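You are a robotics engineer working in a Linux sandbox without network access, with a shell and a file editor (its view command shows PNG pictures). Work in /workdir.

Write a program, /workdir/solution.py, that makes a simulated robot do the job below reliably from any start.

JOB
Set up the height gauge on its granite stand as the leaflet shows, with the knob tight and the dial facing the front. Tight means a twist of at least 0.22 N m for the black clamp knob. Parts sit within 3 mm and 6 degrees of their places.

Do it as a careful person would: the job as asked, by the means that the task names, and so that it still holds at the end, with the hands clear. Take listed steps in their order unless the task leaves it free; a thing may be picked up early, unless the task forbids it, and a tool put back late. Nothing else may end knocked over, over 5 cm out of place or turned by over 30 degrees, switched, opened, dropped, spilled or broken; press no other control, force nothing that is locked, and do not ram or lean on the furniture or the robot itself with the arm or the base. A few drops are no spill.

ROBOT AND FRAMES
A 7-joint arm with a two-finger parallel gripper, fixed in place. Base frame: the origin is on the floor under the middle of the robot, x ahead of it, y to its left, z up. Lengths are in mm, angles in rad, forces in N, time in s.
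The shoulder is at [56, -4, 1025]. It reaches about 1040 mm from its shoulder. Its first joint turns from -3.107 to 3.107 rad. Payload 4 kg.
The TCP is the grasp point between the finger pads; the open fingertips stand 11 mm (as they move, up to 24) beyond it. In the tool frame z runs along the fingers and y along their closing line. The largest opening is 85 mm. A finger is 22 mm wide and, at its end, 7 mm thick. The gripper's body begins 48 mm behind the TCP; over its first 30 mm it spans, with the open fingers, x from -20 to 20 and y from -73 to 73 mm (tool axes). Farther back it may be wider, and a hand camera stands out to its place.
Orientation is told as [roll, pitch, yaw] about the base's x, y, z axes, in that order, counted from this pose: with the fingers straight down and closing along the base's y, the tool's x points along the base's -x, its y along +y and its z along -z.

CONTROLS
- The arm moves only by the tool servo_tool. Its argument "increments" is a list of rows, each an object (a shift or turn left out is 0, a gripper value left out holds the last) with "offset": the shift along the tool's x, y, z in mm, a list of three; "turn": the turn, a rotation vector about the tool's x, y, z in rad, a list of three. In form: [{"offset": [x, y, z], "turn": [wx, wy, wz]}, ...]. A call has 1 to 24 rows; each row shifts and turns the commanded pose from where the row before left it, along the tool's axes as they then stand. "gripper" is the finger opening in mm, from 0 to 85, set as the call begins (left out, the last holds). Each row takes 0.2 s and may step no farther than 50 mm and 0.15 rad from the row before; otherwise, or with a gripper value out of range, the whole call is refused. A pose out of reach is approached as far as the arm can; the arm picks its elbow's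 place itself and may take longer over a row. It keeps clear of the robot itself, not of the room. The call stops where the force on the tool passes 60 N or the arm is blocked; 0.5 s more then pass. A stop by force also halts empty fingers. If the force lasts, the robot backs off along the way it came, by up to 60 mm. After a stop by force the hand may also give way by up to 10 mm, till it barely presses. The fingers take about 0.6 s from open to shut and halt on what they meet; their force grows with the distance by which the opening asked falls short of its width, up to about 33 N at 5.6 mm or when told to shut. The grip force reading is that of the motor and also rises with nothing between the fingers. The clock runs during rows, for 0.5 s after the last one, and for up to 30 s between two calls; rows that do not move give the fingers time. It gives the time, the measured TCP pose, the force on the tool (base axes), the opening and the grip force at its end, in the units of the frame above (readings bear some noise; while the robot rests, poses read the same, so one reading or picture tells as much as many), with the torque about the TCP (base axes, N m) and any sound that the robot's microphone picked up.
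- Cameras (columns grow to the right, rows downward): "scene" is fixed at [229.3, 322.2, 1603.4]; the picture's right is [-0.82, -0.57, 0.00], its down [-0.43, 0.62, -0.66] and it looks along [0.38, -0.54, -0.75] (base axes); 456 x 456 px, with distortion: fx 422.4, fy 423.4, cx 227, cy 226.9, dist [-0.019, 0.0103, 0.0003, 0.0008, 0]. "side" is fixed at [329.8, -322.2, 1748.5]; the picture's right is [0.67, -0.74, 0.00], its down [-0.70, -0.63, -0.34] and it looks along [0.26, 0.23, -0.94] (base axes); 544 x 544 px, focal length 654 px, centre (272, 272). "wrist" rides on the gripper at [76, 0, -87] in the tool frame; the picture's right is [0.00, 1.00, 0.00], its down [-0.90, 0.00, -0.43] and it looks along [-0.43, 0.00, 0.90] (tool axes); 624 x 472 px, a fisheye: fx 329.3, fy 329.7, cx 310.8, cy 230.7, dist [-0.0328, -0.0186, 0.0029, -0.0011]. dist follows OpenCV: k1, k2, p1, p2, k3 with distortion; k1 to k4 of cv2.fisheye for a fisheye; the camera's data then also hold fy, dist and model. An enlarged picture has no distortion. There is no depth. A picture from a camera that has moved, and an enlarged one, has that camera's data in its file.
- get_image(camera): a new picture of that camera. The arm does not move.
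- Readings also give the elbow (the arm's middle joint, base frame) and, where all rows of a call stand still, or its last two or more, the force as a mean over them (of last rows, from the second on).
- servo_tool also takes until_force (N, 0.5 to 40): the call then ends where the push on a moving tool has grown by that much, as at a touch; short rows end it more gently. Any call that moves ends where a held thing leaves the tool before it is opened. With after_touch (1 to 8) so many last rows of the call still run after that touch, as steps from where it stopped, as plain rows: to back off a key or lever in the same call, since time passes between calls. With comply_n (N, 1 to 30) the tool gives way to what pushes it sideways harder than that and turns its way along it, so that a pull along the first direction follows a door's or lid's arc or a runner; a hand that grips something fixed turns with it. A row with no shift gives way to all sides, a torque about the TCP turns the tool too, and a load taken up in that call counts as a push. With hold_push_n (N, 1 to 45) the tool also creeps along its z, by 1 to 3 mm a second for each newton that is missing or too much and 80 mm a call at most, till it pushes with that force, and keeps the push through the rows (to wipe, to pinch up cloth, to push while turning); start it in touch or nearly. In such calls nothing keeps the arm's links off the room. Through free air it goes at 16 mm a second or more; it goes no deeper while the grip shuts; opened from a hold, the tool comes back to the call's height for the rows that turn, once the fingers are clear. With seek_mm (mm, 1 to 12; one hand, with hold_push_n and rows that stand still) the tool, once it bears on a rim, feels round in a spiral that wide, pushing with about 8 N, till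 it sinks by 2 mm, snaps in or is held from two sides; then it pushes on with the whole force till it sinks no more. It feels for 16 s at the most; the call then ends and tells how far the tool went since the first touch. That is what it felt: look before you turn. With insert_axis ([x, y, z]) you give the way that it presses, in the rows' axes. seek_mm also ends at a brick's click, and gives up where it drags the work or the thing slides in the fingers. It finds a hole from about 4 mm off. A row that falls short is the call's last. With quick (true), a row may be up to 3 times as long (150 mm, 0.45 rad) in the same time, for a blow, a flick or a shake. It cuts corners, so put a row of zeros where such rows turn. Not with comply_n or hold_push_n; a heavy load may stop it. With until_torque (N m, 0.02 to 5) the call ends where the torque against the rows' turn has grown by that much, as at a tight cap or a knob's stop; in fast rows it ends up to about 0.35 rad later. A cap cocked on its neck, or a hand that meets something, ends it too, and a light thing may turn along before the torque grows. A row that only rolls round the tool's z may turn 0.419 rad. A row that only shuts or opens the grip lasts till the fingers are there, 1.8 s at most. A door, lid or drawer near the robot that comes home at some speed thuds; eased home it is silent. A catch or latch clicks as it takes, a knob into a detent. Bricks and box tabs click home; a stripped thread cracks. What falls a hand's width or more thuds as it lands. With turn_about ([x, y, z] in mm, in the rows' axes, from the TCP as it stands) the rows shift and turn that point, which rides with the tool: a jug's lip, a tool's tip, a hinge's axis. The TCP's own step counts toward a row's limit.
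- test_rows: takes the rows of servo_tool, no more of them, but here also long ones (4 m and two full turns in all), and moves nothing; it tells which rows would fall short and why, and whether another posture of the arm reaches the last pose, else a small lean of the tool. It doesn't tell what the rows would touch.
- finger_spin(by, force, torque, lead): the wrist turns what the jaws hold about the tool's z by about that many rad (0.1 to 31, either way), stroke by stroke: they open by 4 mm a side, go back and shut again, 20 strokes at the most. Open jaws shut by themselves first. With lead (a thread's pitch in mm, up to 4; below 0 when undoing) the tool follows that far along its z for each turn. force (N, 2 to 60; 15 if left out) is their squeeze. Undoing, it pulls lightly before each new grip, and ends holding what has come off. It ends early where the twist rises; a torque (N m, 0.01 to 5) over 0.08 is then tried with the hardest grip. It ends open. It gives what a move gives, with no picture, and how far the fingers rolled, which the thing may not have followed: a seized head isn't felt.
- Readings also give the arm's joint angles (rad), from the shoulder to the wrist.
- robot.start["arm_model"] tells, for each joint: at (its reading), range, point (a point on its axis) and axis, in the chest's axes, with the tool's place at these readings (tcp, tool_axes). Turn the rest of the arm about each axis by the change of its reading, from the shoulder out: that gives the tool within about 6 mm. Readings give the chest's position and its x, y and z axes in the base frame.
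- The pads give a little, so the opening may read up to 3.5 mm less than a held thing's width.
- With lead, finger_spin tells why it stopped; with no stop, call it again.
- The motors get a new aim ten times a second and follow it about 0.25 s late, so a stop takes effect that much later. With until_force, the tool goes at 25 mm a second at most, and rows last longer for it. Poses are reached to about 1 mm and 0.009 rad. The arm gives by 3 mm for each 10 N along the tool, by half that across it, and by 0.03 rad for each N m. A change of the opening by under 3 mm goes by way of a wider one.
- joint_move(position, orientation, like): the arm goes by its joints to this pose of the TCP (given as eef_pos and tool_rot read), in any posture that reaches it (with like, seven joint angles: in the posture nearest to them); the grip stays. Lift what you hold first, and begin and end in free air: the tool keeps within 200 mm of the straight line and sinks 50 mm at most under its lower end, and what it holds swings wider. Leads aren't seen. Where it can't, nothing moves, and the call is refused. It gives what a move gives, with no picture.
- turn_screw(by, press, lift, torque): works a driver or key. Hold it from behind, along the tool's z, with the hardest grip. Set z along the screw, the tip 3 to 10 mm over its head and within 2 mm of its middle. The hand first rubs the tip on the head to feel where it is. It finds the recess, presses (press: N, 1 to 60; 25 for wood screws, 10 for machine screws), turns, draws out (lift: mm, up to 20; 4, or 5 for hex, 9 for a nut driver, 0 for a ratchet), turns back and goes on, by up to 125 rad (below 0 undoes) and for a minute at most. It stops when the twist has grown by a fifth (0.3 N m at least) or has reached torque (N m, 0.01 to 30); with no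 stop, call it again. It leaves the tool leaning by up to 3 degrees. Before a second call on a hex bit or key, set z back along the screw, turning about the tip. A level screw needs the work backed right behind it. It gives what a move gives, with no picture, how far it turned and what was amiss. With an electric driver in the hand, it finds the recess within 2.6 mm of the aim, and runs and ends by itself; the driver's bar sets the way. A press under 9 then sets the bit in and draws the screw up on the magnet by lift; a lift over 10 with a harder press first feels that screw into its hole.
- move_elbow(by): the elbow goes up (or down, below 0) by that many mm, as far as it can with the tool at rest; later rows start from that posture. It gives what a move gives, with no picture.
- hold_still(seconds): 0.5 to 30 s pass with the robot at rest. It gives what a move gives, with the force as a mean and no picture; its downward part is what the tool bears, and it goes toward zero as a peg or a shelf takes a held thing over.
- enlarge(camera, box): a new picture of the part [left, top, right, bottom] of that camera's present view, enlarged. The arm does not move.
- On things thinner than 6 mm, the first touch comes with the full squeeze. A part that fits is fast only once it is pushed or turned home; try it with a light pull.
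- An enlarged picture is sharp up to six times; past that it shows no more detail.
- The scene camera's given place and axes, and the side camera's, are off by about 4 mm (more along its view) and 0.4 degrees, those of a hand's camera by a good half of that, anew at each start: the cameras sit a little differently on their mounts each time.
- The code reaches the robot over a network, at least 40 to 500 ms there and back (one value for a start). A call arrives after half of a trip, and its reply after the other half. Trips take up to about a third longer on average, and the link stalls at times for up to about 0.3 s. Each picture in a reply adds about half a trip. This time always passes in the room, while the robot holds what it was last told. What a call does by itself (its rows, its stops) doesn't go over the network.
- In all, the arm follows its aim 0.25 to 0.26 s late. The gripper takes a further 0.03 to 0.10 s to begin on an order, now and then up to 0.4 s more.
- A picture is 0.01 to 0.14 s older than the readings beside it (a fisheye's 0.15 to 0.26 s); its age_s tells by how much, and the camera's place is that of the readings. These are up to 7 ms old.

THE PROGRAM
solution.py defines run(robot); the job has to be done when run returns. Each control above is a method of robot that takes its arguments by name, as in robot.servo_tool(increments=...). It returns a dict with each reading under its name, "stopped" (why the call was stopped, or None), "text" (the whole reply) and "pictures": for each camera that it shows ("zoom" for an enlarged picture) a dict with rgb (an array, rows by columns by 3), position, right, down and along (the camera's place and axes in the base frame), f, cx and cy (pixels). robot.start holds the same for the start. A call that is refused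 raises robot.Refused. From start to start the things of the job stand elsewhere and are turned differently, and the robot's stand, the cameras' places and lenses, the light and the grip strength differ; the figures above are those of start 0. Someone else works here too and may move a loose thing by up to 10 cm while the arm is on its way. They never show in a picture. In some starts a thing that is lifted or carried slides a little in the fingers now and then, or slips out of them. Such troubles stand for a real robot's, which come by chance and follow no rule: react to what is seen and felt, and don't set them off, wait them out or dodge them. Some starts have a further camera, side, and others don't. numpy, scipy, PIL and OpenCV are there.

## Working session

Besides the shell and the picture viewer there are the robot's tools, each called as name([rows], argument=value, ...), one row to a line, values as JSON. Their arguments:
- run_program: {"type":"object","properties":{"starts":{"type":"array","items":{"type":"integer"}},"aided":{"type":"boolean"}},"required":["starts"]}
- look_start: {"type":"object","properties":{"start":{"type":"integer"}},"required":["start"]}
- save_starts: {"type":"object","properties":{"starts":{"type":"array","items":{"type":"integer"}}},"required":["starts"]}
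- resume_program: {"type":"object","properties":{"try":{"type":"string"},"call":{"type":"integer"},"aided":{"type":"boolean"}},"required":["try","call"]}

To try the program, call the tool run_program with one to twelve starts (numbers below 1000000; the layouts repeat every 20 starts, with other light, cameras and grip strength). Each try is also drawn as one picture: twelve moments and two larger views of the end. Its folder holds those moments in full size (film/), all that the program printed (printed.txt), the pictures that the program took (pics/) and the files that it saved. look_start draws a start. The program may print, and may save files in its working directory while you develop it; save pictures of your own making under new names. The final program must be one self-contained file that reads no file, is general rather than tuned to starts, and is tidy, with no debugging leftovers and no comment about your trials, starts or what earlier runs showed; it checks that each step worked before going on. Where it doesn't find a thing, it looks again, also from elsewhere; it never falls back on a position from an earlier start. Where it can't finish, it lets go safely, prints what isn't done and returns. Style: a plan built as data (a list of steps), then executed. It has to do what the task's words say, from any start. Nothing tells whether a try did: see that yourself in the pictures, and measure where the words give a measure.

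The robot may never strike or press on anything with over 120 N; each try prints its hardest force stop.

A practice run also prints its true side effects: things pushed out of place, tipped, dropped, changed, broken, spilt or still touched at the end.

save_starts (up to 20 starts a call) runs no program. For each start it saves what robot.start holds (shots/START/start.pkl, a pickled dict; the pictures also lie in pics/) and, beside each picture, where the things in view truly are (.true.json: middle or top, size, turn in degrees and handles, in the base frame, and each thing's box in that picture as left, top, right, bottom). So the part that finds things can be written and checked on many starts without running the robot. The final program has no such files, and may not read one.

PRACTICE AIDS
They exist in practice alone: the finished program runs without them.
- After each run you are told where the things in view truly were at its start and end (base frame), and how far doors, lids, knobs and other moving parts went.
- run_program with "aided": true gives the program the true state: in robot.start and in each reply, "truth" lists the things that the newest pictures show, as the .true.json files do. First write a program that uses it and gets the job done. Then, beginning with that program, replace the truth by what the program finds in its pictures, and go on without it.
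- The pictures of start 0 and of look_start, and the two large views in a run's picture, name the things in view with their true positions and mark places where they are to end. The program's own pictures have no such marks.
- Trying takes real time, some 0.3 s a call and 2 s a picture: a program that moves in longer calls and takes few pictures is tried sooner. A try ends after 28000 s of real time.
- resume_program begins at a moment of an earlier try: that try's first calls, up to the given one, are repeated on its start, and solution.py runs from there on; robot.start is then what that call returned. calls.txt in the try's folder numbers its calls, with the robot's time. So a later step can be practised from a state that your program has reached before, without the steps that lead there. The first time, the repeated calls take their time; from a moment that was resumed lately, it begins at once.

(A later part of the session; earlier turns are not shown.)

View /workdir/runs/046_start344/film.png

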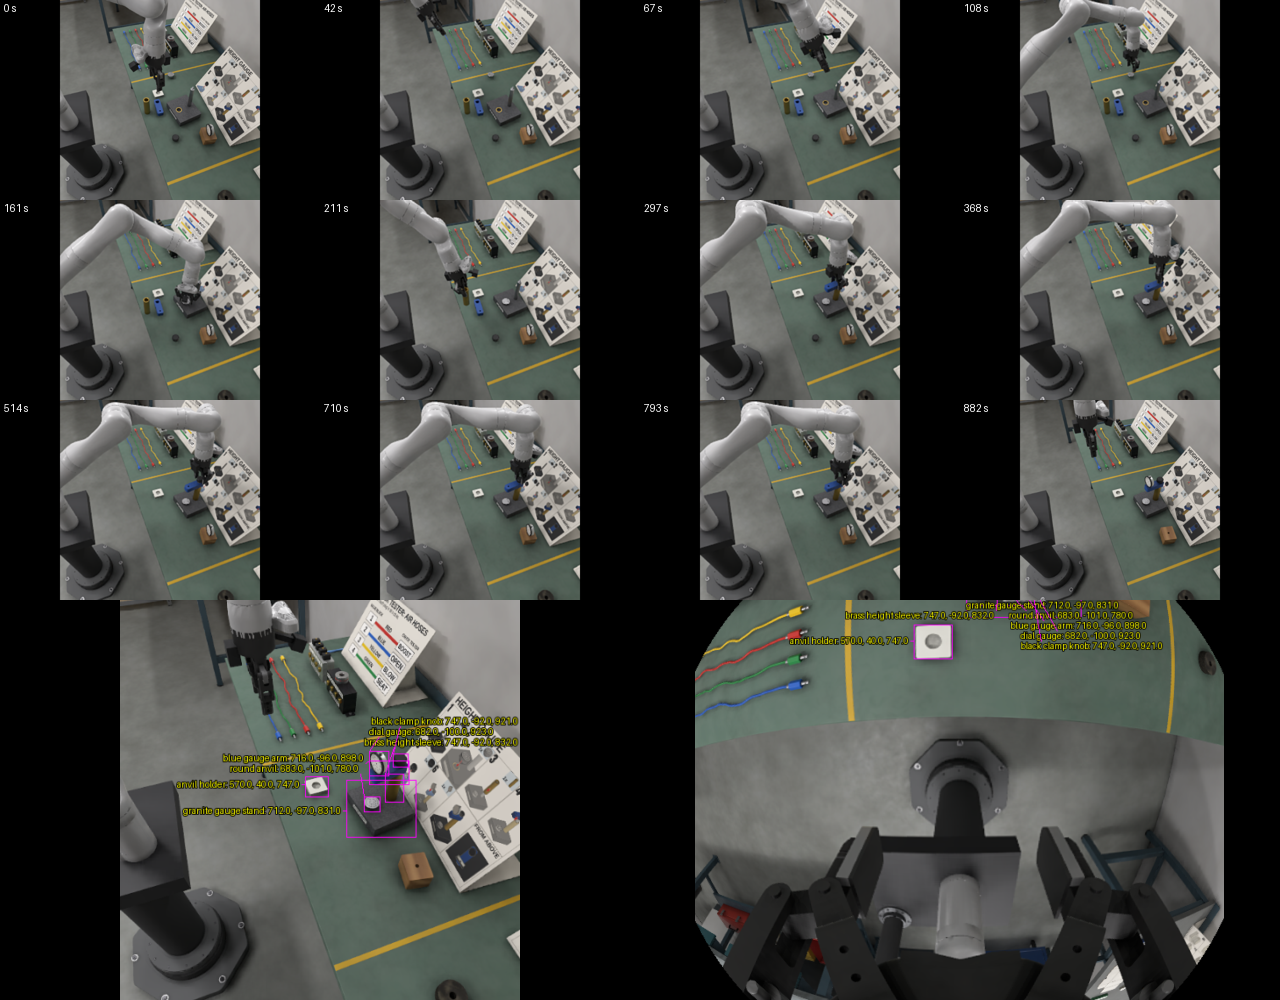

